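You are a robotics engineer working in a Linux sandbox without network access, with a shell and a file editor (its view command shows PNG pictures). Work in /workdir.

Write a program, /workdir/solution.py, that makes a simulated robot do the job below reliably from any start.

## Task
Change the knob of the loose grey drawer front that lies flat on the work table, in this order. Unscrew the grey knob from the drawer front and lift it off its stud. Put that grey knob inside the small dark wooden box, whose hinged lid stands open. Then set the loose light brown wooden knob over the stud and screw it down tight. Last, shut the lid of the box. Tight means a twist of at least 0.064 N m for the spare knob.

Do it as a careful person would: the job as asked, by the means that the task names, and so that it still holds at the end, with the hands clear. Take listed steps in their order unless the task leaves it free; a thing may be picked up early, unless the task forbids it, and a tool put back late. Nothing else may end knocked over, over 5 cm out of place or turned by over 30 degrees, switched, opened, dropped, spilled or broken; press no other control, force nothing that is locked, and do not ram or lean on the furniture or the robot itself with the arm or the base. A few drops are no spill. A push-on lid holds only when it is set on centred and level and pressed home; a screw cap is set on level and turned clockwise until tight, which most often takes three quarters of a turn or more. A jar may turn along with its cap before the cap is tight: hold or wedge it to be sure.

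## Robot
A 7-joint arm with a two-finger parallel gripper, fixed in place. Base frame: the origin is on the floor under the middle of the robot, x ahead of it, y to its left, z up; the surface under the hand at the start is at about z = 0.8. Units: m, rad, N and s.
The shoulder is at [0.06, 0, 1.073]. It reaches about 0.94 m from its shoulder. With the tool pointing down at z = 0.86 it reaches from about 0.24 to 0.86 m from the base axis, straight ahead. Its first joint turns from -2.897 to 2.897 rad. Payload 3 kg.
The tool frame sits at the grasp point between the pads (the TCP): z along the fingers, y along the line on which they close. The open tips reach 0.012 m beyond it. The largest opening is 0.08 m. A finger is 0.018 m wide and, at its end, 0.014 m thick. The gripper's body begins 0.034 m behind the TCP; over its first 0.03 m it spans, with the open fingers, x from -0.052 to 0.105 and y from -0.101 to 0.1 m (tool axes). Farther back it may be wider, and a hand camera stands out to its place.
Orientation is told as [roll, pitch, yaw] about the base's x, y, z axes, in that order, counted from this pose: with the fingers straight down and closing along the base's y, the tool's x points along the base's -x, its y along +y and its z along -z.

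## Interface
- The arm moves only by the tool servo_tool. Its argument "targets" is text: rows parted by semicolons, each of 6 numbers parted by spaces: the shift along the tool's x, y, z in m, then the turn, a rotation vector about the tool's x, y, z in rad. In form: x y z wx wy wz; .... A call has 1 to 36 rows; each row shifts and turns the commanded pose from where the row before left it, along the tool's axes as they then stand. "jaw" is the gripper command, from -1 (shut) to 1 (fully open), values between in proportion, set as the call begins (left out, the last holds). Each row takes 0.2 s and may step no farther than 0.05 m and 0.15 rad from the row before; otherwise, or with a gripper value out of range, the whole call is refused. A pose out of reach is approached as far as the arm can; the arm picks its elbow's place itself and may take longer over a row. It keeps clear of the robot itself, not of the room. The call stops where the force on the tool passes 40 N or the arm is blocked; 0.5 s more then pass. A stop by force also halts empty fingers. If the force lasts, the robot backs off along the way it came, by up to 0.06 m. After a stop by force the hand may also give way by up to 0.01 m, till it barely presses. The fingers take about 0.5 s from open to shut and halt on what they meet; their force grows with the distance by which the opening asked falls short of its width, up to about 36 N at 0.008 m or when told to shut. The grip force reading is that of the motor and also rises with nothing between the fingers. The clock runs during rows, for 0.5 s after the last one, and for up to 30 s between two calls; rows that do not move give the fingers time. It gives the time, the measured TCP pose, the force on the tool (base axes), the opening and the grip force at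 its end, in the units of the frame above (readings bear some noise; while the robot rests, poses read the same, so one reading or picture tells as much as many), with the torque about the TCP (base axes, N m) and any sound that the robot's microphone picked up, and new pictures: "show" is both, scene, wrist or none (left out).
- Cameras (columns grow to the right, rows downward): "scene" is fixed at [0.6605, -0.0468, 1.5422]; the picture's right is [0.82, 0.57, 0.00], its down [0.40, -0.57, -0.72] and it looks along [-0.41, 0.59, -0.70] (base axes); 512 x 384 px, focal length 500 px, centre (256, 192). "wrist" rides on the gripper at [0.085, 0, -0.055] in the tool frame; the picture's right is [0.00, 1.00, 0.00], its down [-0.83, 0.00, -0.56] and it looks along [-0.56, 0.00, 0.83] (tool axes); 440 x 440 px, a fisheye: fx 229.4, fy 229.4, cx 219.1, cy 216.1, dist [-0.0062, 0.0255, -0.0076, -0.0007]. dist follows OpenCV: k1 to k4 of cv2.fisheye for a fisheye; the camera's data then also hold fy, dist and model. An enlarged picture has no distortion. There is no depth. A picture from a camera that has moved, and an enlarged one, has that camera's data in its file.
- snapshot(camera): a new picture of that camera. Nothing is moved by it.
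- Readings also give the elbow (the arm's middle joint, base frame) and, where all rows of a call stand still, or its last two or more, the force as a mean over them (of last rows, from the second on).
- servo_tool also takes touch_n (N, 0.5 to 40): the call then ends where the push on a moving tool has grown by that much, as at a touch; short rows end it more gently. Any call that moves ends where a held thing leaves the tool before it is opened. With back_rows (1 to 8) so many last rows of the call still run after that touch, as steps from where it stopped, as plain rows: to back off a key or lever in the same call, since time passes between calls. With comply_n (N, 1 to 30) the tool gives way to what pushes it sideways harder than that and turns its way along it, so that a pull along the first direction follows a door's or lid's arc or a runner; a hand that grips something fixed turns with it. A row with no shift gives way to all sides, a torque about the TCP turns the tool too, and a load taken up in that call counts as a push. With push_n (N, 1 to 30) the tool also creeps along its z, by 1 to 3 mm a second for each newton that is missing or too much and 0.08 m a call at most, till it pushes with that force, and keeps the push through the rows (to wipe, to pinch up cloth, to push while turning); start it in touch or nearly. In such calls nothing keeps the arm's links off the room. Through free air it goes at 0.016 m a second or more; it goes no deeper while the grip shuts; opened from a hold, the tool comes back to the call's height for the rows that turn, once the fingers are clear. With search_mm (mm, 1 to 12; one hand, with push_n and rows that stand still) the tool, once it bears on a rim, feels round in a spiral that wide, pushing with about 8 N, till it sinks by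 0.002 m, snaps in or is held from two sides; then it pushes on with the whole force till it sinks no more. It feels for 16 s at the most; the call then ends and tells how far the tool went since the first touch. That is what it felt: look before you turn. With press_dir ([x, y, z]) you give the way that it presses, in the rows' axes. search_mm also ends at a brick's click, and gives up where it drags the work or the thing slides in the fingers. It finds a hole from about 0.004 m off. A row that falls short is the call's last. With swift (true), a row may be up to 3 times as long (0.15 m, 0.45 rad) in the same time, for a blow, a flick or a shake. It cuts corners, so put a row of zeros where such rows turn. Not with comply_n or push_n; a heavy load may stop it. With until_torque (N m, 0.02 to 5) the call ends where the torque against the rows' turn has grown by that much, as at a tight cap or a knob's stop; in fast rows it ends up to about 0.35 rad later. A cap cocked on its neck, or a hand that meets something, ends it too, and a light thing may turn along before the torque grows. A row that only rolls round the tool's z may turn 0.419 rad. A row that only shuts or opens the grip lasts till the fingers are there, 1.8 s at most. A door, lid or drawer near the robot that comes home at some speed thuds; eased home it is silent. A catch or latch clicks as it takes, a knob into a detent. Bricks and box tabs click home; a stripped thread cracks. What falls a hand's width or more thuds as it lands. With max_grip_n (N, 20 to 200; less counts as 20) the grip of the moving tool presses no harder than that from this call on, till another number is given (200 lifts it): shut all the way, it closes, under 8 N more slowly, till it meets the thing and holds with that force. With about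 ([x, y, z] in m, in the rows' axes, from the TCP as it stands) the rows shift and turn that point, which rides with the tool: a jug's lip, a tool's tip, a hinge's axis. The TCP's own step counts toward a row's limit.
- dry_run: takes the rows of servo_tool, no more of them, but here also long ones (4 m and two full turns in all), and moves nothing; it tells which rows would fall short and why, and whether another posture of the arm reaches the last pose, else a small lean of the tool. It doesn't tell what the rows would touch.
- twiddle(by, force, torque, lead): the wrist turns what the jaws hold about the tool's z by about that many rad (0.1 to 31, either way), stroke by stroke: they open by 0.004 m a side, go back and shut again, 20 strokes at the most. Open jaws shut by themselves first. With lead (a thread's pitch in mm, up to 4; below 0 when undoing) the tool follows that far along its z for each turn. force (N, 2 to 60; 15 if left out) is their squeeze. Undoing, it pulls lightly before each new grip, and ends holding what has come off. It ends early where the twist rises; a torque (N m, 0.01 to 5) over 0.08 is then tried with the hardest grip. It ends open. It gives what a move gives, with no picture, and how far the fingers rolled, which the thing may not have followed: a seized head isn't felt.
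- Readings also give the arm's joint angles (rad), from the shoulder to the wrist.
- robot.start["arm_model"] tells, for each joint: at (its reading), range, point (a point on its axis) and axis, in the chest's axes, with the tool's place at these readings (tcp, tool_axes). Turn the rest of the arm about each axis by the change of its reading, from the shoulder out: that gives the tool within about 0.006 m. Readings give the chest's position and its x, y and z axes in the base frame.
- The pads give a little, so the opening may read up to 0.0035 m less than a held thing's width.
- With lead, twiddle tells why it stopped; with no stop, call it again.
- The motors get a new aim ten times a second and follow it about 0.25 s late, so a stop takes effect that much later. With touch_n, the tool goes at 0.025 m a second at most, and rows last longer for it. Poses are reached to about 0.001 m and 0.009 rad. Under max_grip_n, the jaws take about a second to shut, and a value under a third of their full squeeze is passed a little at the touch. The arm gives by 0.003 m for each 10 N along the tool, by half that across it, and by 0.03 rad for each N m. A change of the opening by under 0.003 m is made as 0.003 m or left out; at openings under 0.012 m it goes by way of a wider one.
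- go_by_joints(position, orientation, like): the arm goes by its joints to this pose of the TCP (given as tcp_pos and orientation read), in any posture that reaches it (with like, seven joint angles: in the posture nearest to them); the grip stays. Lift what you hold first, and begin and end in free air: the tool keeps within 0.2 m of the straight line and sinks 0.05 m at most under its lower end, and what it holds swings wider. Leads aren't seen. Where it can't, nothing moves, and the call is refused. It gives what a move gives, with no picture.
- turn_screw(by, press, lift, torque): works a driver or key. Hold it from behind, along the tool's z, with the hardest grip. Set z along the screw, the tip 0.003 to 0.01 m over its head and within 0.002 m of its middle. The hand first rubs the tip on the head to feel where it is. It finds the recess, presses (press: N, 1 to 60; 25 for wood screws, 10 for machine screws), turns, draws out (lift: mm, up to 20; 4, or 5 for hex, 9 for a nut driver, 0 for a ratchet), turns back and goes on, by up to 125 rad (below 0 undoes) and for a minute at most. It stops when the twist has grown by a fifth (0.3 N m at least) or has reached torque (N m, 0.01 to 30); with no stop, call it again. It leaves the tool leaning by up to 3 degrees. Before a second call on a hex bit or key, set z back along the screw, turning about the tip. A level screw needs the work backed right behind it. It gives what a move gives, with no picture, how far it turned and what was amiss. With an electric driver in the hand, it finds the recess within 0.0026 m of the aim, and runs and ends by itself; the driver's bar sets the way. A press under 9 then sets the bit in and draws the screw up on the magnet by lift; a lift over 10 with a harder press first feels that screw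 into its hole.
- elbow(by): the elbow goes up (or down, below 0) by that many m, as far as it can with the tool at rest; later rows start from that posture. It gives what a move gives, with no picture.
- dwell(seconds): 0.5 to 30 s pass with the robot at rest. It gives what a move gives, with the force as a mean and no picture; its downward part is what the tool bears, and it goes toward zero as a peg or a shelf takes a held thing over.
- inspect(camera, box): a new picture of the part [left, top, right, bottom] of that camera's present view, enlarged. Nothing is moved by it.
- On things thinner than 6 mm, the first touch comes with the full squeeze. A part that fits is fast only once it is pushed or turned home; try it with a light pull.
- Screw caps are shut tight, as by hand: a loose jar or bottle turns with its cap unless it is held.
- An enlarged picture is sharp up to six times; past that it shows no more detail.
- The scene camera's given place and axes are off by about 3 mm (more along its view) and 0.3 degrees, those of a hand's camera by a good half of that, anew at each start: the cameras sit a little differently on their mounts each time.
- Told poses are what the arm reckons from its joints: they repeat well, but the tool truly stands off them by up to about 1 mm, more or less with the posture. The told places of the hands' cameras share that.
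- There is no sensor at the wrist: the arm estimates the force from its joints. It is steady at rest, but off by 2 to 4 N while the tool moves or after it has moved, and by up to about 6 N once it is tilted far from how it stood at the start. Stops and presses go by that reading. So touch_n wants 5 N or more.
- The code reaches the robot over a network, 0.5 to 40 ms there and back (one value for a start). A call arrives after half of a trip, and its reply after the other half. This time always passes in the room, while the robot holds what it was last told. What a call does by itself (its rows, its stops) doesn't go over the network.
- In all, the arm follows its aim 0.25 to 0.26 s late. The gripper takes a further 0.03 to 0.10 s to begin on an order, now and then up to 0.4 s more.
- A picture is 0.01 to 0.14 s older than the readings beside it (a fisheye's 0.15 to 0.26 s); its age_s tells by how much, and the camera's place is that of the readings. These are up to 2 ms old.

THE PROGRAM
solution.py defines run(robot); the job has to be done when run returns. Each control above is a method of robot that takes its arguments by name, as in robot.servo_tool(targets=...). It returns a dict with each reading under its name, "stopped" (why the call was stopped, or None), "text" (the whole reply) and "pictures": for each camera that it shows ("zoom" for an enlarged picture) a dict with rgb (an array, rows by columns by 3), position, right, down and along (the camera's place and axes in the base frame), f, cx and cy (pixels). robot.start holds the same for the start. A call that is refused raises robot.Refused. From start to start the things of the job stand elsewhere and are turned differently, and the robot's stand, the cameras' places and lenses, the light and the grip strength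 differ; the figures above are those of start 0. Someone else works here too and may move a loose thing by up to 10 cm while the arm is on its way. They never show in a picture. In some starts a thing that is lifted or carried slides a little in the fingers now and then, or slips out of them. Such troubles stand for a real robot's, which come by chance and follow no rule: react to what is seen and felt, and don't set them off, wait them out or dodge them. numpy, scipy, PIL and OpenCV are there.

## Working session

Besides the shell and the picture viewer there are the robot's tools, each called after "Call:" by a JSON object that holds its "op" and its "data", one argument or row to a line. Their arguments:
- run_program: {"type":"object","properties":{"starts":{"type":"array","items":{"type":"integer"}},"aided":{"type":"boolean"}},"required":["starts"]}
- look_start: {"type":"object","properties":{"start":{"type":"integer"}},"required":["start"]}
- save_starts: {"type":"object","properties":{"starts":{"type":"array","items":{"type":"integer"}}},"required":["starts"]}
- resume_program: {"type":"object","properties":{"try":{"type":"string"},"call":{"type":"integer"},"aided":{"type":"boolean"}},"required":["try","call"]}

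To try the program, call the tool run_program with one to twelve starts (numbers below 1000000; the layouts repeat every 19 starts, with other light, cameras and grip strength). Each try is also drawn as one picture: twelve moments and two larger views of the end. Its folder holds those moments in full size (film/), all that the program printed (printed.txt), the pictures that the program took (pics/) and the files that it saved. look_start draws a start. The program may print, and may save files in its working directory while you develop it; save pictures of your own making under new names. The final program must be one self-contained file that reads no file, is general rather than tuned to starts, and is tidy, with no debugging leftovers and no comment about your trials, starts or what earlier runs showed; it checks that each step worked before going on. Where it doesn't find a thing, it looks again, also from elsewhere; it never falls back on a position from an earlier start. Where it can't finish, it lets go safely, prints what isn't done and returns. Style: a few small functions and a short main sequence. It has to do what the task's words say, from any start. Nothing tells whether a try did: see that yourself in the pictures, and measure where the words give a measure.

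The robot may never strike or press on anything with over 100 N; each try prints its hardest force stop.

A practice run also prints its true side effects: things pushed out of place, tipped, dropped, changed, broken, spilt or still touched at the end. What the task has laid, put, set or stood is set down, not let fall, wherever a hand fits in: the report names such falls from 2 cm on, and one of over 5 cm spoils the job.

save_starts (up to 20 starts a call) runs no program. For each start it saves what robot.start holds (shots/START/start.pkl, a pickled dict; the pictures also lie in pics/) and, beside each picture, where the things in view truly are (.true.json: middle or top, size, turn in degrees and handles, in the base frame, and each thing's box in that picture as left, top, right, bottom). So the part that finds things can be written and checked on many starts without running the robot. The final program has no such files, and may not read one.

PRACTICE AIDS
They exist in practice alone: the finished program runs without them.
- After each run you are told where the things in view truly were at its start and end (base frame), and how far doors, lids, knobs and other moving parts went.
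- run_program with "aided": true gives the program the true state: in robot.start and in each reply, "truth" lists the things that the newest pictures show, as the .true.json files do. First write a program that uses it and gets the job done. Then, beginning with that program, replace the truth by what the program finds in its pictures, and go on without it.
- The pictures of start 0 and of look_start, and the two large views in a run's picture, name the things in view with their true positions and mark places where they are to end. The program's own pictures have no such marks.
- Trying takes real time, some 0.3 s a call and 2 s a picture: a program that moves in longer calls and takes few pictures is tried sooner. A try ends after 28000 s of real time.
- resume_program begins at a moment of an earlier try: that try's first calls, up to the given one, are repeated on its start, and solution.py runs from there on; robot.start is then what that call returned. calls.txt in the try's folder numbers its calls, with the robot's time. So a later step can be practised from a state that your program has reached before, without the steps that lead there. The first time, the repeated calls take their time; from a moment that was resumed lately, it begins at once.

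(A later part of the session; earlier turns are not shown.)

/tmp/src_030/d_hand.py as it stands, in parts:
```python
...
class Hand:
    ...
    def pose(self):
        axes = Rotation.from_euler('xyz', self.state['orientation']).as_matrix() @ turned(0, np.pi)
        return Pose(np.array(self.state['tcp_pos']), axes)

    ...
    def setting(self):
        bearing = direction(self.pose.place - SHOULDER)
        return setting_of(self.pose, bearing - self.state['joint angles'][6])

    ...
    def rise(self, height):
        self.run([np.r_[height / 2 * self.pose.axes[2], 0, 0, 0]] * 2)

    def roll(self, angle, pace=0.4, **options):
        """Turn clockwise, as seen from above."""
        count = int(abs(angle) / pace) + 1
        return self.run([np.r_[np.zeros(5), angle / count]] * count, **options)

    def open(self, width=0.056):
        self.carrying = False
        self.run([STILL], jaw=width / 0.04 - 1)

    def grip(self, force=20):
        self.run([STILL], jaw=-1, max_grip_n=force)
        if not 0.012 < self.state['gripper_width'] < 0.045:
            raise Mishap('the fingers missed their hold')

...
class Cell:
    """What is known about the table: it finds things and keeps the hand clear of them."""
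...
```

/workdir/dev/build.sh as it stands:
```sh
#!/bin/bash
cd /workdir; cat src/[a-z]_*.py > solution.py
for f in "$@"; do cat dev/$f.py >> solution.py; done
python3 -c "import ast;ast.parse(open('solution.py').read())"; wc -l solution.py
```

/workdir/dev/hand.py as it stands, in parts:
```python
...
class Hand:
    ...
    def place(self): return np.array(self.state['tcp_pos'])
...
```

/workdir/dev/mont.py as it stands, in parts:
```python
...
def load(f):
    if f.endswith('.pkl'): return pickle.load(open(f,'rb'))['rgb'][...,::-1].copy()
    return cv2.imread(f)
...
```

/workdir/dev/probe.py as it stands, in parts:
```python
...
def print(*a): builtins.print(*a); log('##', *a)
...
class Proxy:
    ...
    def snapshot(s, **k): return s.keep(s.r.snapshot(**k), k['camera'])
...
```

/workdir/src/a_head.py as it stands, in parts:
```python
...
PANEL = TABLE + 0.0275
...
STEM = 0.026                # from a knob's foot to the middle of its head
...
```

```bash
cd /workdir; cat src/b_see.py; cat dev/probe.py; cat dev/lg.sh
```

```text
# Seeing

def camera_axes(pic):
    return np.array([pic['right'], pic['down'], pic['along']])


def project(pic, points):
    seen = (points - pic['position']) @ camera_axes(pic).T
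    if pic.get('model') == 'fisheye':
        aside = norm(seen[..., :2], axis=-1) + 1e-12
        angle = np.arctan2(aside, seen[..., 2])
        scale = angle * np.polyval([*pic['dist'][::-1], 1], angle ** 2) / aside
    else:
        scale = 1 / np.maximum(seen[..., 2], 1e-6)
    focal = pic['f'], pic.get('fy', pic['f'])
    return seen[..., :2] * scale[..., None] * focal + (pic['cx'], pic['cy'])


def rays(view, pixels):
    flat = (pixels - (view['cx'], view['cy'])) / view['f']
    return flat @ camera_axes(view)[:2] + view['along']


def sample(image, pixels):
    """The image at rows of pixels, NaN outside it."""
    return cv2.remap(image, pixels.astype(np.float32), None, cv2.INTER_LINEAR,
                     borderMode=cv2.BORDER_CONSTANT, borderValue=(np.nan,) * 4)


def blur(image, sigma):
    return cv2.GaussianBlur(image, (0, 0), sigma)


def tones(pic):
    """Lightness, warmth and tint on a log scale; NaN at a fisheye's rim and on the fingers."""
    mix = np.float32([[1 / 3, 1 / 3, 1 / 3], [1, 0, -1], [0.5, -1, 0.5]])
    image = np.log(pic['rgb'].astype(np.float32) + 8) @ mix.T
    if pic.get('model') == 'fisheye':
        down, right = (np.indices(image.shape[:2]).T - (pic['cy'], pic['cx'])).T / pic['f']
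        image[(np.hypot(down, right) > 1.04) | (down > 0.24)] = np.nan
    return image


def newcomers(pic, before, spots):
    """The three spots at which a picture differs most from an earlier one from the same place."""
    warp = cv2.estimateAffine2D(project(before, spots), project(pic, spots))[0]
    earlier = cv2.warpAffine(before['tones'], warp, pic['tones'].shape[1::-1],
                             borderValue=(np.nan,) * 3)
    change = blur(pic['tones'] - earlier, 1)
    change = norm((change - np.nanmedian(change, (0, 1))) * np.float32([0.5, 1.5, 1.5]), axis=2)
    change = blur(cv2.erode(np.nan_to_num(change), np.ones((5, 5))), 2.5)
    amounts = np.nan_to_num(sample(change, project(pic, spots + 0.018 * UP)[None])[0])
    for _ in range(3):
        spot = spots[amounts.argmax()]
        amounts[norm(spots - spot, axis=1) < 0.05] = -1
        yield spot


def fine_detail(pic):
    light = np.float32(pic['rgb'].mean(2) + 8)
    return np.log(blur(light, 1.5) / blur(light, 4)).clip(-0.01, 0.01)


def came_along(before, after, points):
    """Above zero if what was at the points has moved with the camera, below if it has stayed."""
    first, second = sample(fine_detail(before), project(before, points)[None]), fine_detail(after)
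    came, stayed = (max(cv2.matchTemplate(first, np.nan_to_num(sample(second, pixels + shift)),
                                          cv2.TM_CCORR_NORMED).item()
                        for shift in lattice(range(-3, 4), range(-3, 4)))
                    for pixels in (project(before, points[None]), project(after, points[None])))
    return came - stayed


def crop(pic, centre, radius, grain):
    """An undistorted view of all within radius of centre, with pixels no finer than grain."""
    along, distance = unit(centre - pic['position']), norm(centre - pic['position'])
    right = unit(np.cross(pic['down'], along))
    focal = min(distance / grain, 2 * pic['f'])
    half = int(focal * radius / distance)
    view = dict(position=pic['position'], right=right, down=np.cross(along, right), along=along,
                f=focal, cx=half, cy=half)
    pixels = project(pic, pic['position'] + rays(view, np.indices((2 * half + 1,) * 2).T))
    return dict(view, tones=sample(blur(pic['tones'], max(0.5, 0.5 * pic['f'] / focal)), pixels))


def extent(shape):
    """The middle of a shape and the radius that holds it."""
    points = np.vstack(shape)
    middle = (points.min(0) + points.max(0)) / 2
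    return middle, norm(points - middle, axis=1).max()


def edge_field(image):
    """Edge directions as doubled angles, scaled by the squared slope."""
    dy, dx = np.nan_to_num(np.gradient(np.atleast_3d(blur(image, 0.7)), axis=(0, 1)))
    return np.dstack([(dx * dx - dy * dy).sum(2), (2 * dx * dy).sum(2)])


def evidence(view, colour):
    """Per pixel, how well it has the colour and which way an edge runs through it."""
    field = edge_field(view['tones'])
    field /= norm(field, axis=2, keepdims=True) + 0.02 ** 2
    likeness = np.ma.masked_invalid(view['tones'] @ colour)
    likeness = (likeness - np.ma.median(likeness)).filled(0).clip(-0.4, 1)
    return np.dstack([likeness, field]).astype(np.float32)


def template(view, shape, pose):
    """Weights that score evidence as 1 where the shape stands at this pose and as 0 for none."""
    mask = np.zeros(view['tones'].shape[:2], np.uint8)
    for part in shape:
        corners = np.int32(16 * project(view, pose.apply(part)).clip(-1e4, 1e4))
        cv2.fillConvexPoly(mask, cv2.convexHull(corners), 1, shift=4)
    mask = np.float32(mask)
    band, field = cv2.dilate(mask, np.ones((9, 9))) - mask, edge_field(mask)
    return np.dstack([mask / (mask.sum() + 1) - band / (band.sum() + 1),
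                      field / (norm(field, axis=2).sum() + 1e-3)]) / 2


def agreement(pic, thing, pose):
    middle, radius = extent(thing.shape)
    view = crop(pic, pose.apply(middle), 1.4 * radius, radius / 30)
    return float((evidence(view, thing.colour) * template(view, thing.shape, pose)).sum())


def candidates(pic, thing, spot, reach):
    """The best matches of the thing's stances within reach of a spot, as (score, pose)."""
    middle, radius = extent(thing.shape)
    centre = spot + thing.stances[0].apply(middle * UP)
    if np.isnan(sample(pic['tones'], project(pic, centre[None, None]))).any():
        return []
    view = crop(pic, centre, 1.4 * radius + reach, radius / 30)
    seen, matches = evidence(view, thing.colour), []
    margin = int(view['cx'] * reach / (1.4 * radius + reach))
    for stance in thing.stances:
        pose = Pose(stance.place + spot, stance.axes)
        weights = template(view, thing.shape, pose)[margin:-margin, margin:-margin]
        _, score, _, corner = cv2.minMaxLoc(cv2.matchTemplate(seen, weights, cv2.TM_CCORR))
        start = pose.apply(middle)
        ray = rays(view, project(view, start) + corner - margin)
        end = view['position'] + ray * (start - view['position'])[2] / ray[2]
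        matches.append((score, Pose(pose.place + end - start, pose.axes)))
    return best(matches, 3)


def best(matches, count):
    return sorted(matches, key=lambda match: -match[0])[:count]


def outline(view, shape, pose):
    """Points on the shape that form its outline in a view, and the outline's normals."""
    hulls, points, normals = [], [], []
    for part in map(pose.apply, shape):
        pixels = project(view, part)
        ring = cv2.convexHull(pixels.astype(np.float32), returnPoints=False)[:, 0]
        ring = np.r_[ring, ring[0]]
        sides = np.diff(pixels[ring], axis=0)
        run = np.r_[0, norm(sides, axis=1).cumsum()]
        outward = sides[:, ::-1] * (1, -1) / np.diff(run)[:, None]
        hulls.append((outward, (outward * pixels[ring[1:]]).sum(1)))
        stops = np.arange(1, run[-1], 3)
        points.append(np.stack([np.interp(stops, run, axis) for axis in part[ring].T], 1))
        normals.append(outward[np.searchsorted(run, stops) - 1])
    points, normals = np.vstack(points), np.vstack(normals)
    covering = sum((project(view, points) @ n.T - offsets).max(1) < 0.5 for n, offsets in hulls)
    return points[covering == 1], normals[covering == 1]


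def edge_votes(view, shape, pose, steps):
    """A function that rates mixes of the steps by how well they lay the outline on edges."""
    points, normals = outline(view, shape, pose)
    pixels = project(view, points)
    moved = [project(view, pose.nudged(step / 100).apply(pose.local(points))) for step in steps]
    gain = 100 * ((np.array(moved) - pixels) * normals).sum(2)
    reach = int(np.abs(gain).sum(0).max()) + 4
    across = np.arange(-reach, reach + 0.1, 0.5)
    lines = sample(view['tones'], pixels[:, None] + across[:, None] * normals[:, None])
    slopes = np.nan_to_num(lines[:, 4:] - lines[:, :-4]) * np.float32([1, 2, 2])
    strength = norm(cv2.blur(slopes, (1, 3)), axis=2)
    strength /= cv2.dilate(strength, np.ones((1, 17))) + 0.08

    def rate(mixes):
        index = np.rint(2 * (mixes @ gain + reach) - 2).astype(int)
        return strength[np.arange(len(points)), index].mean(1)
    return rate


def refine(pic, shape, pose, steps):
    """Fit the outline to the picture's edges, moving the pose by up to each of the steps."""
    (middle, radius), rng = extent(shape), np.random.default_rng(0)
    view = crop(pic, pose.apply(middle), 1.2 * radius + np.abs(steps[:, :3]).max(), radius / 90)
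    for scale in (1, 0.4, 0.15):
        rate = edge_votes(view, shape, pose, steps * scale)
        mixes = rng.uniform(-1, 1, (3000, len(steps)))
        for _ in range(6):
            mixes = mixes[np.argsort(-rate(mixes))[:30]]
            brood = mixes + mixes.std(0) * rng.normal(0, 0.5, (20, *mixes.shape))
            mixes = np.vstack([mixes, *brood.clip(-1, 1)])
        pose = pose.nudged(scale * mixes[0] @ steps)
    return pose


def fit(pic, thing, poses, steps):
    """The poses at which the thing is seen once they have been refined, the best first."""
    poses = [refine(pic, thing.shape, pose, steps) for pose in poses]
    matches = best([(agreement(pic, thing, pose), pose) for pose in poses], len(poses))
    return [pose for score, pose in matches if score > thing.least]


def sightings(pic, thing, spots, reach=0.065, depth=0.0):
    """The poses at which a picture seems to show the thing near the spots, the best first."""
    rough = best([match for spot in spots for match in candidates(pic, thing, spot, reach)], 12)
    shift = 0.07 * extent(thing.shape)[1] + 0.0007
    steps = np.vstack([np.diag([shift, shift, 0, 0, 0, 0.12 * (len(thing.stances) > 1)]),
                       np.r_[depth * unit(spots[0] - pic['position']), 0, 0, 0]])
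    return fit(pic, thing, [pose for _, pose in rough], steps[steps.any(1)])


def locate(pic, thing, spot, **limits):
    """The pose at which a picture shows the thing near a spot, or None."""
    return next(iter(sightings(pic, thing, [spot], **limits)), None)


def ground(centre, radius, step=0.1):
    """Spots on the table around a place, within the arm's range."""
    ticks = np.arange(-(radius // step), radius // step + 1) * step
    spots = lattice(centre[0] + ticks, centre[1] + ticks, [TABLE])
    return spots[np.abs(norm((spots - SHOULDER)[:, :2], axis=1) - 0.58) < 0.38]


def bare(pic, centre):
    """1 where a picture shows dull ground like the table's, 0 on what is bright or colourful."""
    table = sample(pic['tones'], project(pic, ground(centre, 0.3, 0.01)[None]))[0]
    light, warmth, tint = (blur(pic['tones'], 0.7) - np.nanmedian(table, 0)).transpose(2, 0, 1)
    mask = np.float32((light < 0.6) & (np.abs(warmth + 0.07) < 0.38) & (np.abs(tint) < 0.17))
    mask = cv2.erode(cv2.dilate(mask, np.ones((3, 3))), np.ones((5, 5)))
    return np.where(np.isnan(light), light, mask)


def clutter(pics, centre):
    """Points above the table through which none of the pictures shows bare ground."""
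    ticks = np.arange(-0.45, 0.45, 0.01)
    points = lattice(centre[0] + ticks, centre[1] + ticks, TABLE + np.arange(0.04, 0.3, 0.015))
    points = points.reshape(len(ticks), -1, 3)
    views = [sample(bare(pic, centre), project(pic, points)) for pic in pics]
    taken = (np.nansum(views, 0) < 0.9) & (np.isfinite(views).sum(0) > 1)
    taken &= norm((points - SHOULDER)[..., :2], axis=2) > 0.5
    lumps = ndimage.label(taken.reshape(len(ticks), len(ticks), -1))[0].reshape(taken.shape)
    return points[taken & (np.bincount(lumps.ravel())[lumps] > 60)]




# ---- practice only
import builtins, pickle, time, re, traceback
np.set_printoptions(precision=2, suppress=True, linewidth=200)
LOG = open('log.txt', 'w')
def log(*a): builtins.print(*a, file=LOG, flush=True)
def print(*a): builtins.print(*a); log('##', *a)
TR = {}
class Proxy:
    def __init__(s, r):
        s.r, s.start, s.Refused, s.n, s.k, s.last = r, r.start, r.Refused, 0, 0, r.start; s.note(r.start)
    def note(s, r):
        for t in r.get('truth', []):
            o = TR.get(t['name'])
            if 'chip' in t['name']: continue
            if o and 'knob' not in t['name'] and norm(np.subtract(o['centre'], t['centre'])) > .006 or o and norm(np.subtract(o['centre'], t['centre'])) > .02:
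                log('   MOVED', t['name'], o['centre'], o.get('yaw'), '->', t['centre'], t.get('yaw'), t.get('tilt'), t.get('now'))
            TR[t['name']] = t
    def servo_tool(s, **k):
        s.n += 1; r = s.last = s.r.servo_tool(**k); n = k.pop('targets').count(';') + 1
        log(f"{s.n:3d} t{r['t']:.0f} n{n}", k or '', r['tcp_pos'], r['orientation'], 'F', r.get('mean force') or r['contact_force'], 'M' if r.get('mean force') else '', 'T', r['torque'][2], 'w', r['gripper_width'], 'q7', r['joint angles'][6], re.findall('heard.*', r['text']) or '', r['stopped'] or '')
        return r
    def go_by_joints(s, **k):
        s.n += 1; r = s.last = s.r.go_by_joints(**k); log('   JOINTS', r['text']); return r
    def keep(s, r, cam):
        s.n += 1; s.note(r); s.k += 1; p = list(r['pictures'].values())[0]
        pickle.dump(dict(p, truth=dict(TR), tcp=s.last['tcp_pos'], ori=s.last['orientation'], bias=CELL.bias.copy(), known={k: tuple(v) for k, v in CELL.known.items()}), open(f'p{s.k:02d}.pkl', 'wb'))
        log(f'{s.n:3d} pic p{s.k:02d} {cam}'); return r
    def snapshot(s, **k): return s.keep(s.r.snapshot(**k), k['camera'])
    def inspect(s, **k): return s.keep(s.r.inspect(**k), 'zoom')
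NAMES = {'drawer front': 'spare drawer front', 'box': 'keepsake box', 'grey knob': 'wooden knob', 'wooden knob': 'spare knob', 'stud': 'spare drawer front', 'tab': ''}
def fit(pic, thing, poses, steps, _f=fit):
    seen = []
    global agreement
    a0 = agreement
    def agreement(p, t, q): v = a0(p, t, q); seen.append((v, q)); return v
    try: out = _f(pic, thing, poses, steps)
    finally: agreement = a0
    seen = best(seen, 99); e = ''
    if seen:
        v, q = seen[0]; other = max([0] + [a for a, p in seen if norm(p.place - q.place) > .03 or thing.name == 'box' and p.axes[:, 0] @ q.axes[:, 0] < .95])
        e = f'{v:.2f}/{other:.2f}'
        t = TR.get(NAMES[thing.name])
        if t:
            c = np.array(t['centre']); m = q.apply(.0175 * UP) if thing is HELD else q.apply(-.0085 * UP) if thing.shape is KNOB else np.r_[q.place[:2], c[2]]
            e += ' err %.1f %.1f %.1f' % tuple((m - c) * 1000)
        if 'knob' in thing.name: e += f" tilt {np.degrees(tilt_of(q.axes[:, 2])):.0f}/{t and t.get('tilt')}"
    name = {'grey knob': 'inbox' if thing is OLD_IN_BOX else 'old', 'wooden knob': 'held' if thing is HELD else 'spare', 'drawer front': 'front'}.get(thing.name, thing.name)
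    log('   see', name, 'OK' if out else 'NONE', e)
    return out
def twist(hand, _f=twist):
    v = _f(hand); log(f'   twist {v:.2f}'); return v
def safest(s, options, _f=Cell.safest):
    t0 = time.process_time(); way = _f(s, options); r = [s.risk(x) for x in way]
    log('   plan', len(way), f'risk {max(r):.2f} top {max(x[2] for x in way):.3f}', 'to', way[-1], f'{time.process_time() - t0:.1f}s'); return way
Cell.safest = safest
def attempt(cell, step, _f=attempt):
    global CELL
    CELL = cell; log('=====', step.__name__, 'bias', cell.bias * 1000); return _f(cell, step)
def run(robot, _f=run):
    try: _f(Proxy(robot))
    except Exception: log(traceback.format_exc()); raise
def came_along(*a, _f=came_along):
    v = _f(*a); log(f'   came {v:.2f}'); return v
ATTEMPTS = 6
#!/bin/bash
# compact log: dev/lg.sh run from-pattern to-pattern
sed -n "/${2:-=====}/,/${3:-ZZZ}/p" /workdir/runs/$1/log.txt | grep -v "plan.*risk 0\.\|see stud OK 0.[789]\|see stud OK 1\|see front OK 0.[789]\|see box OK 0.[789]\|MOVED.*knob\|MOVED.*lid" | awk '/^ *[0-9]+ t[0-9]+ n/ {if (/stopped/ && !/asked/) print $1,$2,$3,$4,$5,$6,$7; next} / pic p/ {p=$3; next} {print (/  see / ? p : "") $0}' | sed 's/; the commanded.*//; s/  */ /g; s/ [0-9.]*s$//; s/ see / /' | cut -c1-${4:-110}
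```

```bash
cd /workdir; ls runs | tail -12; grep -n "twist" runs/030_start20[0-9]/log.txt | awk -F: '{a[$1]=a[$1] " " $3} END{for(k in a) print k, a[k]}' | sed 's/ *twist//g' | sort
```

```text
028_start3
029_start3
030_start200
030_start201
030_start202
030_start203
030_start204
030_start205
030_start206
030_start207
030_start208
030_start209
runs/030_start200/log.txt 0.00 0.01 0.02 0.02 0.03 0.05 0.11 0.09 0.11 0.11 0.10 0.10 0.11 0.12 0.11 0.10 0.12 0.14
runs/030_start201/log.txt 0.01 0.01 0.02 -0.01 0.01 0.02 0.00 0.01 -0.01 0.02 0.00 0.02 0.04 -0.02 0.01 0.01 -0.02 0.13
runs/030_start202/log.txt 0.00 0.01 0.01 0.01 0.31
runs/030_start203/log.txt 0.01 0.00 0.02 0.01 0.01 -0.01 0.04 0.07 0.10 0.08 0.07 0.07 0.10 0.12 0.02 0.05 0.02 -0.03 0.07 0.06 0.11 0.09 0.12 0.06 0.07 0.10 0.17
runs/030_start204/log.txt 0.00 0.02 0.01 0.02 0.11 0.10 0.09 0.11 0.13
runs/030_start205/log.txt 0.02 0.00 -0.01 0.01 -0.02 -0.01 -0.01 0.01 0.05 0.00 0.02 -0.01 0.00 -0.01 0.00 -0.02 0.00 0.01 0.12 0.09 0.11 0.14
runs/030_start206/log.txt 0.02 0.01 0.00 0.00 0.02 0.00 0.01 -0.01 -0.02 0.01 0.01 0.33
runs/030_start207/log.txt -0.01 0.00 0.02 -0.01 0.02 0.35
runs/030_start208/log.txt 0.00 0.02 -0.02 0.02 0.01 0.02 -0.01 0.01 0.00 0.09 0.12 0.14
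```

```bash
cd /workdir; tail -75 runs/030_start200/log.txt | cut -c1-230 | head -60
```

```text
497 t843 n1 {'jaw': 0.3999999999999999} [0.292, 0.6156, 0.8534] [-0.005, 0.017, -2.393] F [-0.25, -0.19, -0.14] M T 0.05 w 0.0554 q7 -2.379  
   twist 0.12
498 t844 n1 {'jaw': 0.3999999999999999} [0.292, 0.6156, 0.8535] [-0.005, 0.019, -2.393] F [-0.24, -0.15, -0.18] M T 0.05 w 0.0554 q7 -2.379  
499 t844 n1  [0.2915, 0.6155, 0.8495] [0.0, 0.016, -2.114] F [0.3, -1.0, -1.5]  T 0.1 w 0.0554 q7 -2.628  
500 t845 n2  [0.2916, 0.6157, 0.8554] [0.0, 0.016, -2.115] F [-0.8, 0.1, -2.1]  T -0.04 w 0.0554 q7 -2.63  
501 t847 n1 {'jaw': -1, 'max_grip_n': 20} [0.2913, 0.6157, 0.8552] [0.002, 0.016, -2.115] F [-1.1, -0.07, -1.6] M T -0.02 w 0.035 q7 -2.628  
502 t848 n2  [0.2913, 0.6158, 0.8552] [0.002, 0.016, -2.115] F [-1.8, -2.6, 4.7]  T -0.02 w 0.035 q7 -2.628  
503 t849 n16 {'until_torque': 0.18} [0.2915, 0.6159, 0.854] [0.002, 0.016, -2.19] F [-0.8, -0.8, -0.9]  T 0.08 w 0.0346 q7 -2.557  stopped in row 2: the torque grew by the amount asked; the commanded pose is now the measured one
504 t850 n2  [0.2916, 0.6159, 0.854] [0.002, 0.016, -2.192] F [-0.4, -3.2, 4.6]  T 0.09 w 0.0344 q7 -2.553  
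505 t852 n7  [0.2921, 0.6161, 0.8539] [-0.002, 0.016, -2.315] F [0.1, -3.7, 3.9]  T 0.21 w 0.0346 q7 -2.445  
506 t853 n1 {'jaw': 0.3999999999999999} [0.2921, 0.616, 0.8538] [-0.002, 0.016, -2.315] F [0.08, -0.46, -0.58] M T 0.1 w 0.0554 q7 -2.445  
   twist 0.11
507 t854 n1 {'jaw': 0.3999999999999999} [0.2921, 0.616, 0.8539] [-0.002, 0.016, -2.315] F [0.08, -0.45, -0.61] M T 0.1 w 0.0554 q7 -2.445  
508 t855 n1  [0.2916, 0.6161, 0.8504] [-0.002, 0.017, -2.113] F [0.8, 0.2, -0.3]  T 0.08 w 0.0554 q7 -2.623  
509 t856 n2  [0.2918, 0.6163, 0.8545] [-0.002, 0.017, -2.117] F [0.1, -0.9, -0.1]  T 0.0 w 0.0554 q7 -2.621  
510 t857 n1 {'jaw': -1, 'max_grip_n': 20} [0.2915, 0.6165, 0.8545] [-0.002, 0.017, -2.117] F [-0.53, -0.71, -0.2] M T -0.01 w 0.035 q7 -2.621  
511 t858 n2  [0.2915, 0.6165, 0.8544] [-0.002, 0.017, -2.117] F [-1.3, -3.1, 5.9]  T -0.03 w 0.035 q7 -2.621  
512 t859 n16 {'until_torque': 0.18} [0.2928, 0.6159, 0.8531] [0.0, 0.017, -2.306] F [0.2, -2.3, -0.8]  T 0.18 w 0.0346 q7 -2.445  stopped in row 3: the torque grew by the amount asked; the commanded pose is now the measured one
513 t860 n2  [0.2928, 0.616, 0.8531] [0.0, 0.019, -2.306] F [-0.9, -3.7, 4.9]  T 0.16 w 0.0344 q7 -2.443  
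514 t862 n7  [0.2932, 0.6166, 0.853] [0.0, 0.019, -2.423] F [0.9, -2.4, 4.4]  T 0.19 w 0.0344 q7 -2.339  
515 t863 n1 {'jaw': 0.3999999999999999} [0.2932, 0.6166, 0.853] [0.0, 0.019, -2.421] F [-0.4, -0.06, -0.95] M T 0.09 w 0.0554 q7 -2.339  
   twist 0.10
516 t864 n1 {'jaw': 0.3999999999999999} [0.2932, 0.6166, 0.853] [0.0, 0.019, -2.421] F [-0.43, -0.02, -0.91] M T 0.08 w 0.0554 q7 -2.339  
517 t865 n1  [0.2927, 0.6172, 0.8491] [0.001, 0.021, -2.119] F [0.1, 0.1, -0.5]  T -0.02 w 0.0554 q7 -2.611  
518 t866 n2  [0.2922, 0.6168, 0.8553] [0.002, 0.021, -2.124] F [-0.1, -0.3, -0.8]  T -0.02 w 0.0554 q7 -2.608  
519 t867 n1 {'jaw': -1, 'max_grip_n': 20} [0.2925, 0.617, 0.8543] [0.0, 0.019, -2.124] F [-0.83, -0.72, -1.37] M T -0.01 w 0.035 q7 -2.609  
520 t868 n2  [0.2925, 0.617, 0.8543] [0.002, 0.019, -2.124] F [-2.0, -2.2, 4.8]  T 0.01 w 0.035 q7 -2.609  
521 t869 n16 {'until_torque': 0.18} [0.2935, 0.6168, 0.8532] [0.004, 0.023, -2.199] F [0.7, 0.4, -1.1]  T 0.14 w 0.0346 q7 -2.534  stopped in row 2: the torque grew by the amount asked; the commanded pose is now the measured one
522 t870 n2  [0.2934, 0.6169, 0.8532] [0.004, 0.023, -2.201] F [-0.4, -3.0, 4.9]  T 0.19 w 0.0344 q7 -2.532  
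523 t872 n7  [0.2939, 0.6173, 0.8531] [0.002, 0.023, -2.323] F [1.6, -3.9, 5.2]  T 0.32 w 0.0344 q7 -2.419  
524 t873 n1 {'jaw': 0.3999999999999999} [0.2939, 0.6173, 0.8532] [0.002, 0.023, -2.323] F [0.46, -0.7, 0.14] M T 0.2 w 0.0554 q7 -2.419  
   twist 0.12
525 t874 n1 {'jaw': 0.3999999999999999} [0.2939, 0.6172, 0.8531] [0.002, 0.023, -2.323] F [0.42, -0.51, 0.11] M T 0.2 w 0.0554 q7 -2.419  
526 t875 n1  [0.2924, 0.6173, 0.8496] [0.004, 0.023, -2.117] F [0.4, 0.2, -0.6]  T 0.13 w 0.0554 q7 -2.602  
527 t876 n2  [0.2928, 0.6171, 0.8543] [0.003, 0.023, -2.121] F [0.0, -0.5, -2.4]  T 0.08 w 0.0554 q7 -2.602  
528 t877 n1 {'jaw': -1, 'max_grip_n': 20} [0.2929, 0.6171, 0.8543] [0.001, 0.023, -2.121] F [-0.67, -0.62, -2.14] M T 0.04 w 0.035 q7 -2.604  
529 t878 n2  [0.2929, 0.6172, 0.8543] [0.003, 0.023, -2.121] F [-0.9, -2.7, 3.9]  T 0.06 w 0.035 q7 -2.604  
530 t879 n16 {'until_torque': 0.18} [0.2925, 0.6168, 0.8532] [0.0, 0.019, -2.266] F [-0.1, 0.6, -1.5]  T 0.03 w 0.0347 q7 -2.47  stopped in row 2: the torque grew by the amount asked; the commanded pose is now the measured one
531 t880 n2  [0.2931, 0.6171, 0.8532] [0.0, 0.021, -2.267] F [-1.8, -3.7, 5.9]  T 0.03 w 0.0347 q7 -2.468  
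532 t882 n7  [0.2936, 0.6167, 0.8532] [-0.004, 0.019, -2.386] F [-3.1, -4.1, 6.6]  T 0.11 w 0.0347 q7 -2.363  
533 t883 n1 {'jaw': 0.3999999999999999} [0.2936, 0.6167, 0.8533] [-0.004, 0.019, -2.384] F [-1.12, -0.39, -0.21] M T -0.03 w 0.0557 q7 -2.363  
   twist 0.14
   plan 5 risk 0.00 top 0.905 to [0.29 0.61 0.91 3.9  0.   0.  ] 0.0s
534 t885 n6  [0.2873, 0.6136, 0.9014] [-0.002, 0.0, -2.386] F [-0.4, 0.1, -0.3]  T -0.03 w 0.0557 q7 -2.395  
535 t886 n3  [0.2873, 0.6126, 0.9054] [-0.002, 0.0, -2.386] F [0.2, 0.5, -1.2]  T 0.06 w 0.0557 q7 -2.396  
536 pic p40 zoom
   see spare OK 0.98/0.00 err -0.1 -1.4 0.2 tilt 0/0
===== shut_lid bias [-0.09 -0.29 -0.41]
   plan 15 risk 0.00 top 1.050 to [0.33 0.34 1.05 3.71 0.   0.  ] 0.1s
537 t890 n16  [0.3286, 0.3374, 1.0507] [0.003, 0.004, -2.569] F [-1.0, -1.6, -1.1]  T 0.03 w 0.0557 q7 -3.037  
538 t892 n3  [0.33, 0.3369, 1.0504] [-0.002, -0.005, -2.578] F [0.2, -0.6, -0.9]  T 0.12 w 0.0557 q7 -3.035  
539 pic p41 wrist
   see tab NONE 0.21/0.00
   plan 6 risk 0.00 top 1.050 to [0.33 0.34 1.05 3.71 0.   0.  ] 0.0s
540 t894 n7  [0.3297, 0.3369, 1.0503] [0.003, 0.002, -2.569] F [-0.9, -0.5, -1.0]  T 0.08 w 0.0557 q7 -3.04  
541 t895 n3  [0.3293, 0.3366, 1.0493] [0.003, 0.002, -2.569] F [-0.4, 0.0, -1.2]  T 0.06 w 0.0557 q7 -3.039  
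542 pic p42 wrist
   see box OK 0.82/0.41 err -0.1 0.4 0.0
543 pic p43 zoom
   see inbox OK 0.96/0.00 err 0.9 -1.1 0.5 tilt 0/0
```

```bash
cd /workdir; ls runs/030_start200 | grep -v pkl; for s in 200 202; do echo == $s; cat runs/030_start$s/*.txt | grep -i "went\|knob" | grep -v "^ *[0-9]\|MOVED\|see \|##" | head -12 | cut -c1-600; done; grep -h "heard\|sound" runs/030_start20*/log.txt | cut -c1-260 | head
```

```text
calls.txt
film
film.png
log.txt
pics
printed.txt
solution.py
== 200
== 202
548 t918 n1 {'jaw': 0.3999999999999999} [0.5076, 0.4619, 0.9049] [0.002, -0.003, -1.061] F [0.29, 3.36, 0.31] M T -0.02 w 0.0559 q7 1.805 ['heard: thud'] 
193 t350 n33  [0.3838, 0.195, 0.932] [0.003, -0.005, 2.634] F [1.1, 1.5, 0.8]  T 0.07 w 0.0151 q7 -2.288 ['heard: thud'] stopped in row 24: the held thing left the tool; the commanded pose is now the measured one
229 t439 n29  [0.4731, 0.2386, 0.955] [-0.136, -0.185, 1.679] F [1.6, 1.9, -0.1]  T 0.04 w 0.0 q7 -1.159 ['heard: thud'] stopped in row 15: the held thing left the tool; the commanded pose is now the measured one
```

```bash
cd /workdir; for s in 202 206 207; do grep -B8 "twist 0.3" runs/030_start$s/log.txt | cut -c1-190; echo; done; python3 - <<'E'
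import pickle,glob
for s in range(200,209):
    fs=sorted(glob.glob(f'runs/030_start{s}/p*.pkl'))
    a=pickle.load(open(fs[8],'rb'))['truth']; b=pickle.load(open(fs[-1],'rb'))['truth']
    print(s, {k:v for k,v in b['spare knob'].items() if k not in('box','name')}, a['spare drawer front'].get('yaw'), b['spare drawer front'].get('yaw'))
E
```

```text
443 t783 n3  [0.3243, 0.6523, 0.8496] [-0.003, 0.004, -2.237] F [-1.4, 0.9, -0.4]  T -0.14 w 0.0565 q7 -2.901  
444 t784 n2  [0.3249, 0.6525, 0.8549] [-0.004, 0.003, -2.246] F [-0.5, 1.1, -0.1]  T -0.05 w 0.0565 q7 -2.892  
445 t786 n1 {'jaw': -1, 'max_grip_n': 20} [0.3249, 0.6525, 0.855] [-0.004, 0.003, -2.246] F [-0.47, 1.14, -0.17] M T -0.05 w 0.0346 q7 -2.892  
446 t787 n2  [0.325, 0.6525, 0.855] [-0.004, 0.003, -2.246] F [-1.5, -1.1, 5.2]  T -0.04 w 0.0346 q7 -2.892  
447 t789 n16 {'until_torque': 0.18} [0.325, 0.6526, 0.8542] [-0.004, -0.004, 2.279] F [0.6, -0.1, 1.0]  T -0.02 w 0.0349 q7 -1.295  stopped in row 8: the torque grew by the amount asked; the
448 t790 n2  [0.3251, 0.6527, 0.8542] [-0.005, -0.004, 2.281] F [-0.9, -2.8, 7.9]  T -0.01 w 0.0349 q7 -1.295  
449 t792 n7  [0.325, 0.6529, 0.8541] [-0.007, -0.005, 2.169] F [-2.3, -2.0, 9.0]  T 0.22 w 0.0349 q7 -1.19  
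450 t793 n1 {'jaw': 0.3999999999999999} [0.3249, 0.6529, 0.854] [-0.007, -0.003, 2.169] F [-1.18, 0.89, 1.68] M T -0.09 w 0.056 q7 -1.19  
   twist 0.31

450 t794 n5  [0.2939, 0.6166, 0.849] [0.007, 0.0, -2.117] F [-0.3, -0.9, -1.0]  T 0.02 w 0.0558 q7 -2.971  
451 t795 n2  [0.2941, 0.6166, 0.8545] [0.007, 0.0, -2.122] F [-0.6, -0.9, -0.8]  T 0.09 w 0.0558 q7 -2.965  
452 t796 n1 {'jaw': -1, 'max_grip_n': 20} [0.2942, 0.6165, 0.8544] [0.007, 0.0, -2.122] F [-0.5, -0.83, -0.75] M T 0.06 w 0.0346 q7 -2.967  
453 t797 n2  [0.2942, 0.6165, 0.8544] [0.007, 0.0, -2.122] F [-1.2, -3.0, 5.1]  T 0.08 w 0.0346 q7 -2.965  
454 t801 n16 {'until_torque': 0.18} [0.2938, 0.6164, 0.8533] [0.0, -0.005, 0.021] F [-1.5, -0.5, -0.2]  T 0.15 w 0.0346 q7 0.777  stopped in row 16: the torque grew by the amount asked; the 
455 t802 n2  [0.2941, 0.6168, 0.8532] [0.002, -0.007, 0.021] F [-2.1, -3.7, 7.8]  T 0.17 w 0.0346 q7 0.777  
456 t804 n7  [0.2948, 0.6171, 0.8524] [0.002, -0.007, -0.087] F [0.0, -1.5, 6.9]  T 0.47 w 0.0349 q7 0.878  
457 t805 n1 {'jaw': 0.3999999999999999} [0.2948, 0.617, 0.8523] [0.0, -0.007, -0.086] F [-0.27, 0.18, -0.88] M T 0.14 w 0.0558 q7 0.878  
   twist 0.33

468 t832 n11  [0.2845, 0.6174, 0.8516] [-0.001, 0.019, -2.101] F [0.1, 0.3, -0.8]  T -0.02 w 0.0554 q7 -2.503  
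469 t833 n2  [0.2846, 0.6173, 0.8532] [-0.002, 0.017, -2.112] F [-0.1, -0.7, -1.5]  T -0.03 w 0.0554 q7 -2.496  
470 t835 n1 {'jaw': -1, 'max_grip_n': 20} [0.2845, 0.6172, 0.8532] [-0.002, 0.019, -2.11] F [-0.46, -0.49, -1.31] M T -0.01 w 0.0347 q7 -2.496  
471 t836 n2  [0.2845, 0.6172, 0.8532] [-0.002, 0.019, -2.11] F [-0.5, -2.4, 2.9]  T -0.01 w 0.0347 q7 -2.496  
472 t840 n16 {'until_torque': 0.18} [0.2851, 0.6172, 0.852] [0.014, -0.01, 0.0] F [-0.3, -0.1, 1.1]  T -0.1 w 0.0346 q7 1.288  stopped in row 16: the torque grew by the amount asked; the com
473 t840 n2  [0.2851, 0.6173, 0.852] [0.016, -0.01, -0.002] F [-1.5, -3.8, 8.7]  T -0.12 w 0.0346 q7 1.288  
474 t842 n7  [0.2855, 0.6171, 0.8513] [0.014, -0.014, -0.11] F [0.0, -4.6, 8.0]  T 0.42 w 0.0346 q7 1.389  
475 t844 n1 {'jaw': 0.3999999999999999} [0.2854, 0.6171, 0.8512] [0.014, -0.014, -0.108] F [0.32, -1.31, 0.45] M T 0.07 w 0.0554 q7 1.389  
   twist 0.35

200 {'centre': [0.29, 0.613, 0.845], 'size': [0.036, 0.035, 0.035], 'yaw': 126.0, 'tilt': 0, 'foot_top_z': [0.827, 0.862], 'handles': [[0.29, 0.613, 0.853]]} 135.0 135.0
201 {'centre': [0.286, 0.546, 0.845], 'size': [0.036, 0.035, 0.035], 'yaw': 138.0, 'tilt': 0, 'foot_top_z': [0.827, 0.862], 'handles': [[0.286, 0.546, 0.853]]} 135.0 135.0
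202 {'centre': [0.325, 0.653, 0.845], 'size': [0.036, 0.035, 0.035], 'yaw': 110.0, 'tilt': 0, 'foot_top_z': [0.827, 0.862], 'handles': [[0.325, 0.653, 0.853]]} 135.0 135.0
203 {'centre': [0.286, 0.602, 0.845], 'size': [0.036, 0.035, 0.035], 'yaw': 53.0, 'tilt': 0, 'foot_top_z': [0.827, 0.862], 'handles': [[0.286, 0.602, 0.853]]} 135.0 140.0
204 {'centre': [0.287, 0.616, 0.845], 'size': [0.036, 0.035, 0.035], 'yaw': 147.0, 'tilt': 0, 'foot_top_z': [0.827, 0.862], 'handles': [[0.287, 0.616, 0.853]]} 135.0 134.0
205 {'centre': [0.249, 0.585, 0.845], 'size': [0.036, 0.035, 0.035], 'yaw': 20.0, 'tilt': 0, 'foot_top_z': [0.827, 0.862], 'handles': [[0.249, 0.585, 0.853]]} 135.0 138.0
206 {'centre': [0.295, 0.617, 0.845], 'size': [0.036, 0.035, 0.035], 'yaw': 106.0, 'tilt': 0, 'foot_top_z': [0.827, 0.862], 'handles': [[0.295, 0.617, 0.853]]} 135.0 135.0
207 {'centre': [0.286, 0.617, 0.845], 'size': [0.036, 0.035, 0.035], 'yaw': 99.0, 'tilt': 0, 'foot_top_z': [0.827, 0.862], 'handles': [[0.286, 0.617, 0.853]]} 135.0 135.0
208 {'centre': [0.287, 0.697, 0.845], 'size': [0.036, 0.035, 0.035], 'yaw': 33.0, 'tilt': 0, 'foot_top_z': [0.827, 0.862], 'handles': [[0.287, 0.697, 0.853]]} 135.0 134.0
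```

```bash
cd /workdir; cat dev/resume.py; grep -n -B12 "twist 0.05" runs/030_start200/log.txt | cut -c1-200; grep -n -B10 -m1 "twist 0.11" runs/030_start200/log.txt | cut -c1-200; sed -n 440,470p runs/030_start200/calls.txt | cut -c1-120
```

```text
def run(robot):
    cell = Cell(Proxy(robot))
    P = [pickle.load(open(f'/workdir/runs/{RUN}/p{k:02d}.pkl', 'rb')) for k in [*range(1, 10), LAST]]
    for p in P: p['tones'] = tones(p)
    for i, p in enumerate(P[1:9]):
        b = direction(np.array(p['tcp']) - SHOULDER); p['station'] = leaning(np.array(p['tcp']), b + np.pi, -.4 * (i > 3))
    cell.survey = P[1:9]; cell.known = {k: Pose(*v) for k, v in P[9]['known'].items()}; cell.bias = P[9]['bias']
    cell.clutter = clutter(P[:9], (cell.known[FRONT.name].place + cell.known[BOX.name].place) / 2)
    try:
        for s in STEPS: attempt(cell, globals()[s])
    except Exception: log(traceback.format_exc()); raise
491-402 t714 n1 {'jaw': -1, 'max_grip_n': 20} [0.2877, 0.6132, 0.8562] [-0.005, 0.002, -2.122] F [0.07, -0.09, -1.16] M T 0.13 w 0.0346 q7 -2.724  
492-403 t715 n2  [0.2877, 0.6132, 0.8561] [-0.005, 0.003, -2.122] F [-0.6, -2.6, 4.8]  T 0.12 w 0.0346 q7 -2.724  
493-404 t718 n16 {'until_torque': 0.18} [0.288, 0.6131, 0.8551] [0.005, 0.002, -0.033] F [-1.7, -2.0, 3.4]  T 0.02 w 0.0344 q7 1.066  
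494-405 t720 n1 {'jaw': 0.3999999999999999} [0.2881, 0.613, 0.8551] [0.005, 0.002, -0.033] F [-0.64, -1.4, -0.49] M T 0.04 w 0.0554 q7 1.066  
495-406 t722 n11  [0.2882, 0.6132, 0.8532] [-0.002, -0.002, -2.116] F [0.0, 0.0, -0.6]  T -0.06 w 0.0554 q7 -2.723  
496-407 t724 n2  [0.2883, 0.6131, 0.8559] [-0.002, 0.0, -2.121] F [-1.4, 0.1, -0.9]  T -0.07 w 0.0554 q7 -2.719  
497-408 t725 n1 {'jaw': -1, 'max_grip_n': 20} [0.2878, 0.613, 0.8559] [-0.002, 0.0, -2.121] F [-0.43, -0.29, -0.79] M T -0.07 w 0.0347 q7 -2.717  
498-409 t726 n2  [0.2878, 0.6131, 0.8558] [-0.002, 0.0, -2.121] F [-1.2, -2.9, 5.1]  T -0.09 w 0.0347 q7 -2.716  
499-410 t728 n16 {'until_torque': 0.18} [0.2877, 0.6134, 0.8557] [-0.004, -0.002, 2.74] F [-1.1, -0.9, 0.0]  T 0.12 w 0.0347 q7 -1.426  stopped in row 7: the torque grew by the amount asked; the comma
500-411 t729 n2  [0.2877, 0.6134, 0.8557] [-0.004, -0.002, 2.733] F [-2.0, -4.8, 7.1]  T 0.09 w 0.0347 q7 -1.419  
501-412 t731 n7  [0.2877, 0.6135, 0.8557] [-0.004, -0.002, 2.61] F [-1.3, -3.2, 7.0]  T 0.17 w 0.0347 q7 -1.306  
502-413 t732 n1 {'jaw': 0.3999999999999999} [0.2877, 0.6134, 0.8556] [-0.002, -0.002, 2.611] F [-0.05, 0.01, -0.92] M T 0.12 w 0.0557 q7 -1.306  
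503:   twist 0.05
515-425 t756 n16 {'until_torque': 0.18} [0.2881, 0.6135, 0.8546] [0.003, -0.004, -0.03] F [-0.9, -1.9, 3.4]  T -0.04 w 0.0344 q7 1.093  
516-426 t757 n1 {'jaw': 0.3999999999999999} [0.2881, 0.6135, 0.8546] [0.005, -0.002, -0.03] F [-0.32, -0.21, -0.51] M T -0.02 w 0.0554 q7 1.093  
517-427 t760 n11  [0.2881, 0.6135, 0.8527] [-0.005, 0.005, -2.112] F [0.2, -1.2, -0.5]  T 0.12 w 0.0554 q7 -2.702  
518-428 t761 n2  [0.2875, 0.6133, 0.8553] [-0.003, 0.007, -2.119] F [-0.5, -0.5, -2.2]  T 0.05 w 0.0554 q7 -2.693  
519-429 t762 n1 {'jaw': -1, 'max_grip_n': 20} [0.2877, 0.6132, 0.8553] [-0.003, 0.007, -2.121] F [-0.62, -0.67, -2.22] M T 0.07 w 0.035 q7 -2.693  
520-430 t763 n2  [0.2877, 0.6132, 0.8553] [-0.003, 0.007, -2.121] F [-1.5, -3.2, 3.7]  T 0.07 w 0.035 q7 -2.691  
521-431 t767 n16 {'until_torque': 0.18} [0.2884, 0.6138, 0.8536] [0.003, -0.007, 0.792] F [0.7, -0.8, -0.1]  T 0.19 w 0.0347 q7 0.356  stopped in row 15: the torque grew by the amount asked; the comma
522-432 t768 n2  [0.2884, 0.6138, 0.8535] [0.004, -0.009, 0.79] F [-0.5, -3.8, 7.3]  T 0.21 w 0.0347 q7 0.358  
523-433 t770 n7  [0.2885, 0.6138, 0.8535] [0.005, -0.007, 0.672] F [-2.7, -3.4, 6.2]  T 0.15 w 0.0347 q7 0.466  
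524-434 t771 n1 {'jaw': 0.3999999999999999} [0.2886, 0.6137, 0.8534] [0.004, -0.007, 0.674] F [-1.36, -0.26, -1.17] M T 0.04 w 0.0557 q7 0.466  
525:   twist 0.11
440 778.6 s servo_tool
441 779.6 s servo_tool
442 781.5 s servo_tool
443 782.9 s servo_tool
444 783.6 s servo_tool
445 784.3 s servo_tool
446 785.3 s servo_tool
447 786.8 s servo_tool
448 787.7 s servo_tool
449 788.6 s servo_tool
450 789.6 s servo_tool
451 791.5 s servo_tool
452 792.9 s servo_tool
453 793.6 s servo_tool
454 794.3 s servo_tool
455 795.2 s servo_tool
456 797.0 s servo_tool
457 797.9 s servo_tool
458 798.9 s servo_tool
459 799.8 s servo_tool
460 801.7 s servo_tool
461 803.1 s servo_tool
462 803.8 s servo_tool
463 804.6 s servo_tool
464 805.5 s servo_tool
465 807.0 s servo_tool
466 808.0 s servo_tool
467 808.8 s servo_tool
468 809.7 s servo_tool
469 811.7 s servo_tool
470 813.0 s servo_tool
```

```bash
cd /workdir; cat > dev/exp.py <<'E'

def run(robot):
    cell = Cell(Proxy(robot)); hand = cell.hand
    global CELL
    CELL = cell
    def tr():
        r = robot.snapshot(camera='wrist')
        return [(t['name'], t['centre'], t.get('yaw')) for t in r['truth'] if 'spare' in t['name']]
    print('start', tr())
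    for force, press in (20, .003), (20, .0075), (36, .003), (36, .0075), (20, .0045), (20, 0.0):
        hand.open(); hand.roll(-0.4); hand.rise(PANEL + STEM - hand.pose.place[2]); hand.grip(force); hand.rise(-press)
        print('grip', force, press, 'w', hand.state['gripper_width'], hand.state['gripper_force'], 'F', hand.state['contact_force'], 'T', hand.state['torque'][2], 'yaw', round(hand.setting[3], 3), tr())
        for k in range(4):
            hand.roll(0.1, pace=0.02)
            print('   T', hand.state['torque'][2], 'Fz', hand.state['contact_force'][2], 'yaw', round(hand.setting[3], 3), re.findall('heard.*', hand.state['text']))
        t = hand.state['torque'][2]; hand.open(); print('  drop', round(t - hand.state['torque'][2], 2), tr())
E
dev/build.sh probe exp
```

```text
1205 solution.py
```

Call:
{"op": "resume_program", "data": {
  "try": "030_start200",
  "call": 434,
  "aided": true
}}

```text
start 200: the program crashed; ended at 771 s after 0 calls; force stops 0; side effects: none; picture: runs/031_start200/film.png
truly, at the start (base frame, m): spare drawer front middle [0.287, 0.619, 0.82], turned 135.0 degrees; wooden knob middle [0.287, 0.619, 0.845], turned 135.0 degrees; keepsake box middle [0.389, 0.375, 0.837], turned 122.0 degrees; keepsake box lid middle [0.333, 0.339, 0.925], turned to 100.0 degrees (shut 0.0, open 100.0)
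truly, at the end (base frame, m): spare drawer front middle [0.288, 0.613, 0.82], turned 133.0 degrees; wooden knob middle [0.399, 0.382, 0.825], turned -123.0 degrees; keepsake box middle [0.389, 0.375, 0.837], turned 122.0 degrees; keepsake box lid middle [0.333, 0.339, 0.925], turned to 100.0 degrees (shut 0.0, open 100.0); spare knob middle [0.288, 0.613, 0.845], turned 121.0 degrees; cleaning sponge middle [0.325, 0.806, 0.816]; linen spray bottle trigger middle [0.53, 0.742, 0.98], turned to -0.0 degrees (shut 0.0, open 20.0); linen spray bottle middle [0.552, 0.764, 0.912], turned 45.0 degrees; desk fan middle [0.47, 0.958, 0.999], turned -45.0 degrees; pressing mat middle [0.074, 0.937, 0.806], turned 45.0 degrees; linen dresser mat middle [0.074, 0.939, 0.813], its own corners [[0.079, 0.704, 0.815], [0.292, 0.91, 0.813], [0.072, 1.152, 0.815], [-0.14, 0.947, 0.813]], 100% lying open; wood chip middle [0.647, 0.4, 0.802], turned 150.0 degrees
truly, parts that move: keepsake box lid turns from 0 (shut) to 100 (open) degrees: 100 at the start, 100 to 100 on the way, 100 at the end; linen spray bottle trigger turns from 0 (shut) to 20 (open) degrees: -0 at the start, -0 to -0 on the way, -0 at the end; desk fan vanes turns from 0 (shut) to 180 (open) degrees: 0 at the start, 0 to 0 on the way, 0 at the end; surface cleaner bottle trigger turns from 0 (shut) to 20 (open) degrees: -0 at the start, -0 to -0 on the way, -0 at the end; desk fan speed dial turns from 0 (shut) to 120 (open) degrees: 0 at the start, 0 to 0 on the way, 0 at the end
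Traceback (most recent call last):
  File "solution.py", line 1192, in run
    cell = Cell(Proxy(robot)); hand = cell.hand
  File "solution.py", line 591, in __init__
    self.lens, self.mount = robot.start['pictures']['wrist'], self.hand.pose
                            ~~~~~~~~~~~~~~~~~~~~~~~^^^^^^^^^
KeyError: 'wrist'
```

```bash
cd /workdir; sed -i "s/    cell = Cell(Proxy(robot)); hand = cell.hand/    robot.start['pictures'] = robot.snapshot(camera='wrist')['pictures']; cell = Cell(Proxy(robot)); hand = cell.hand/" dev/exp.py; dev/build.sh probe exp
```

```text
1205 solution.py
```

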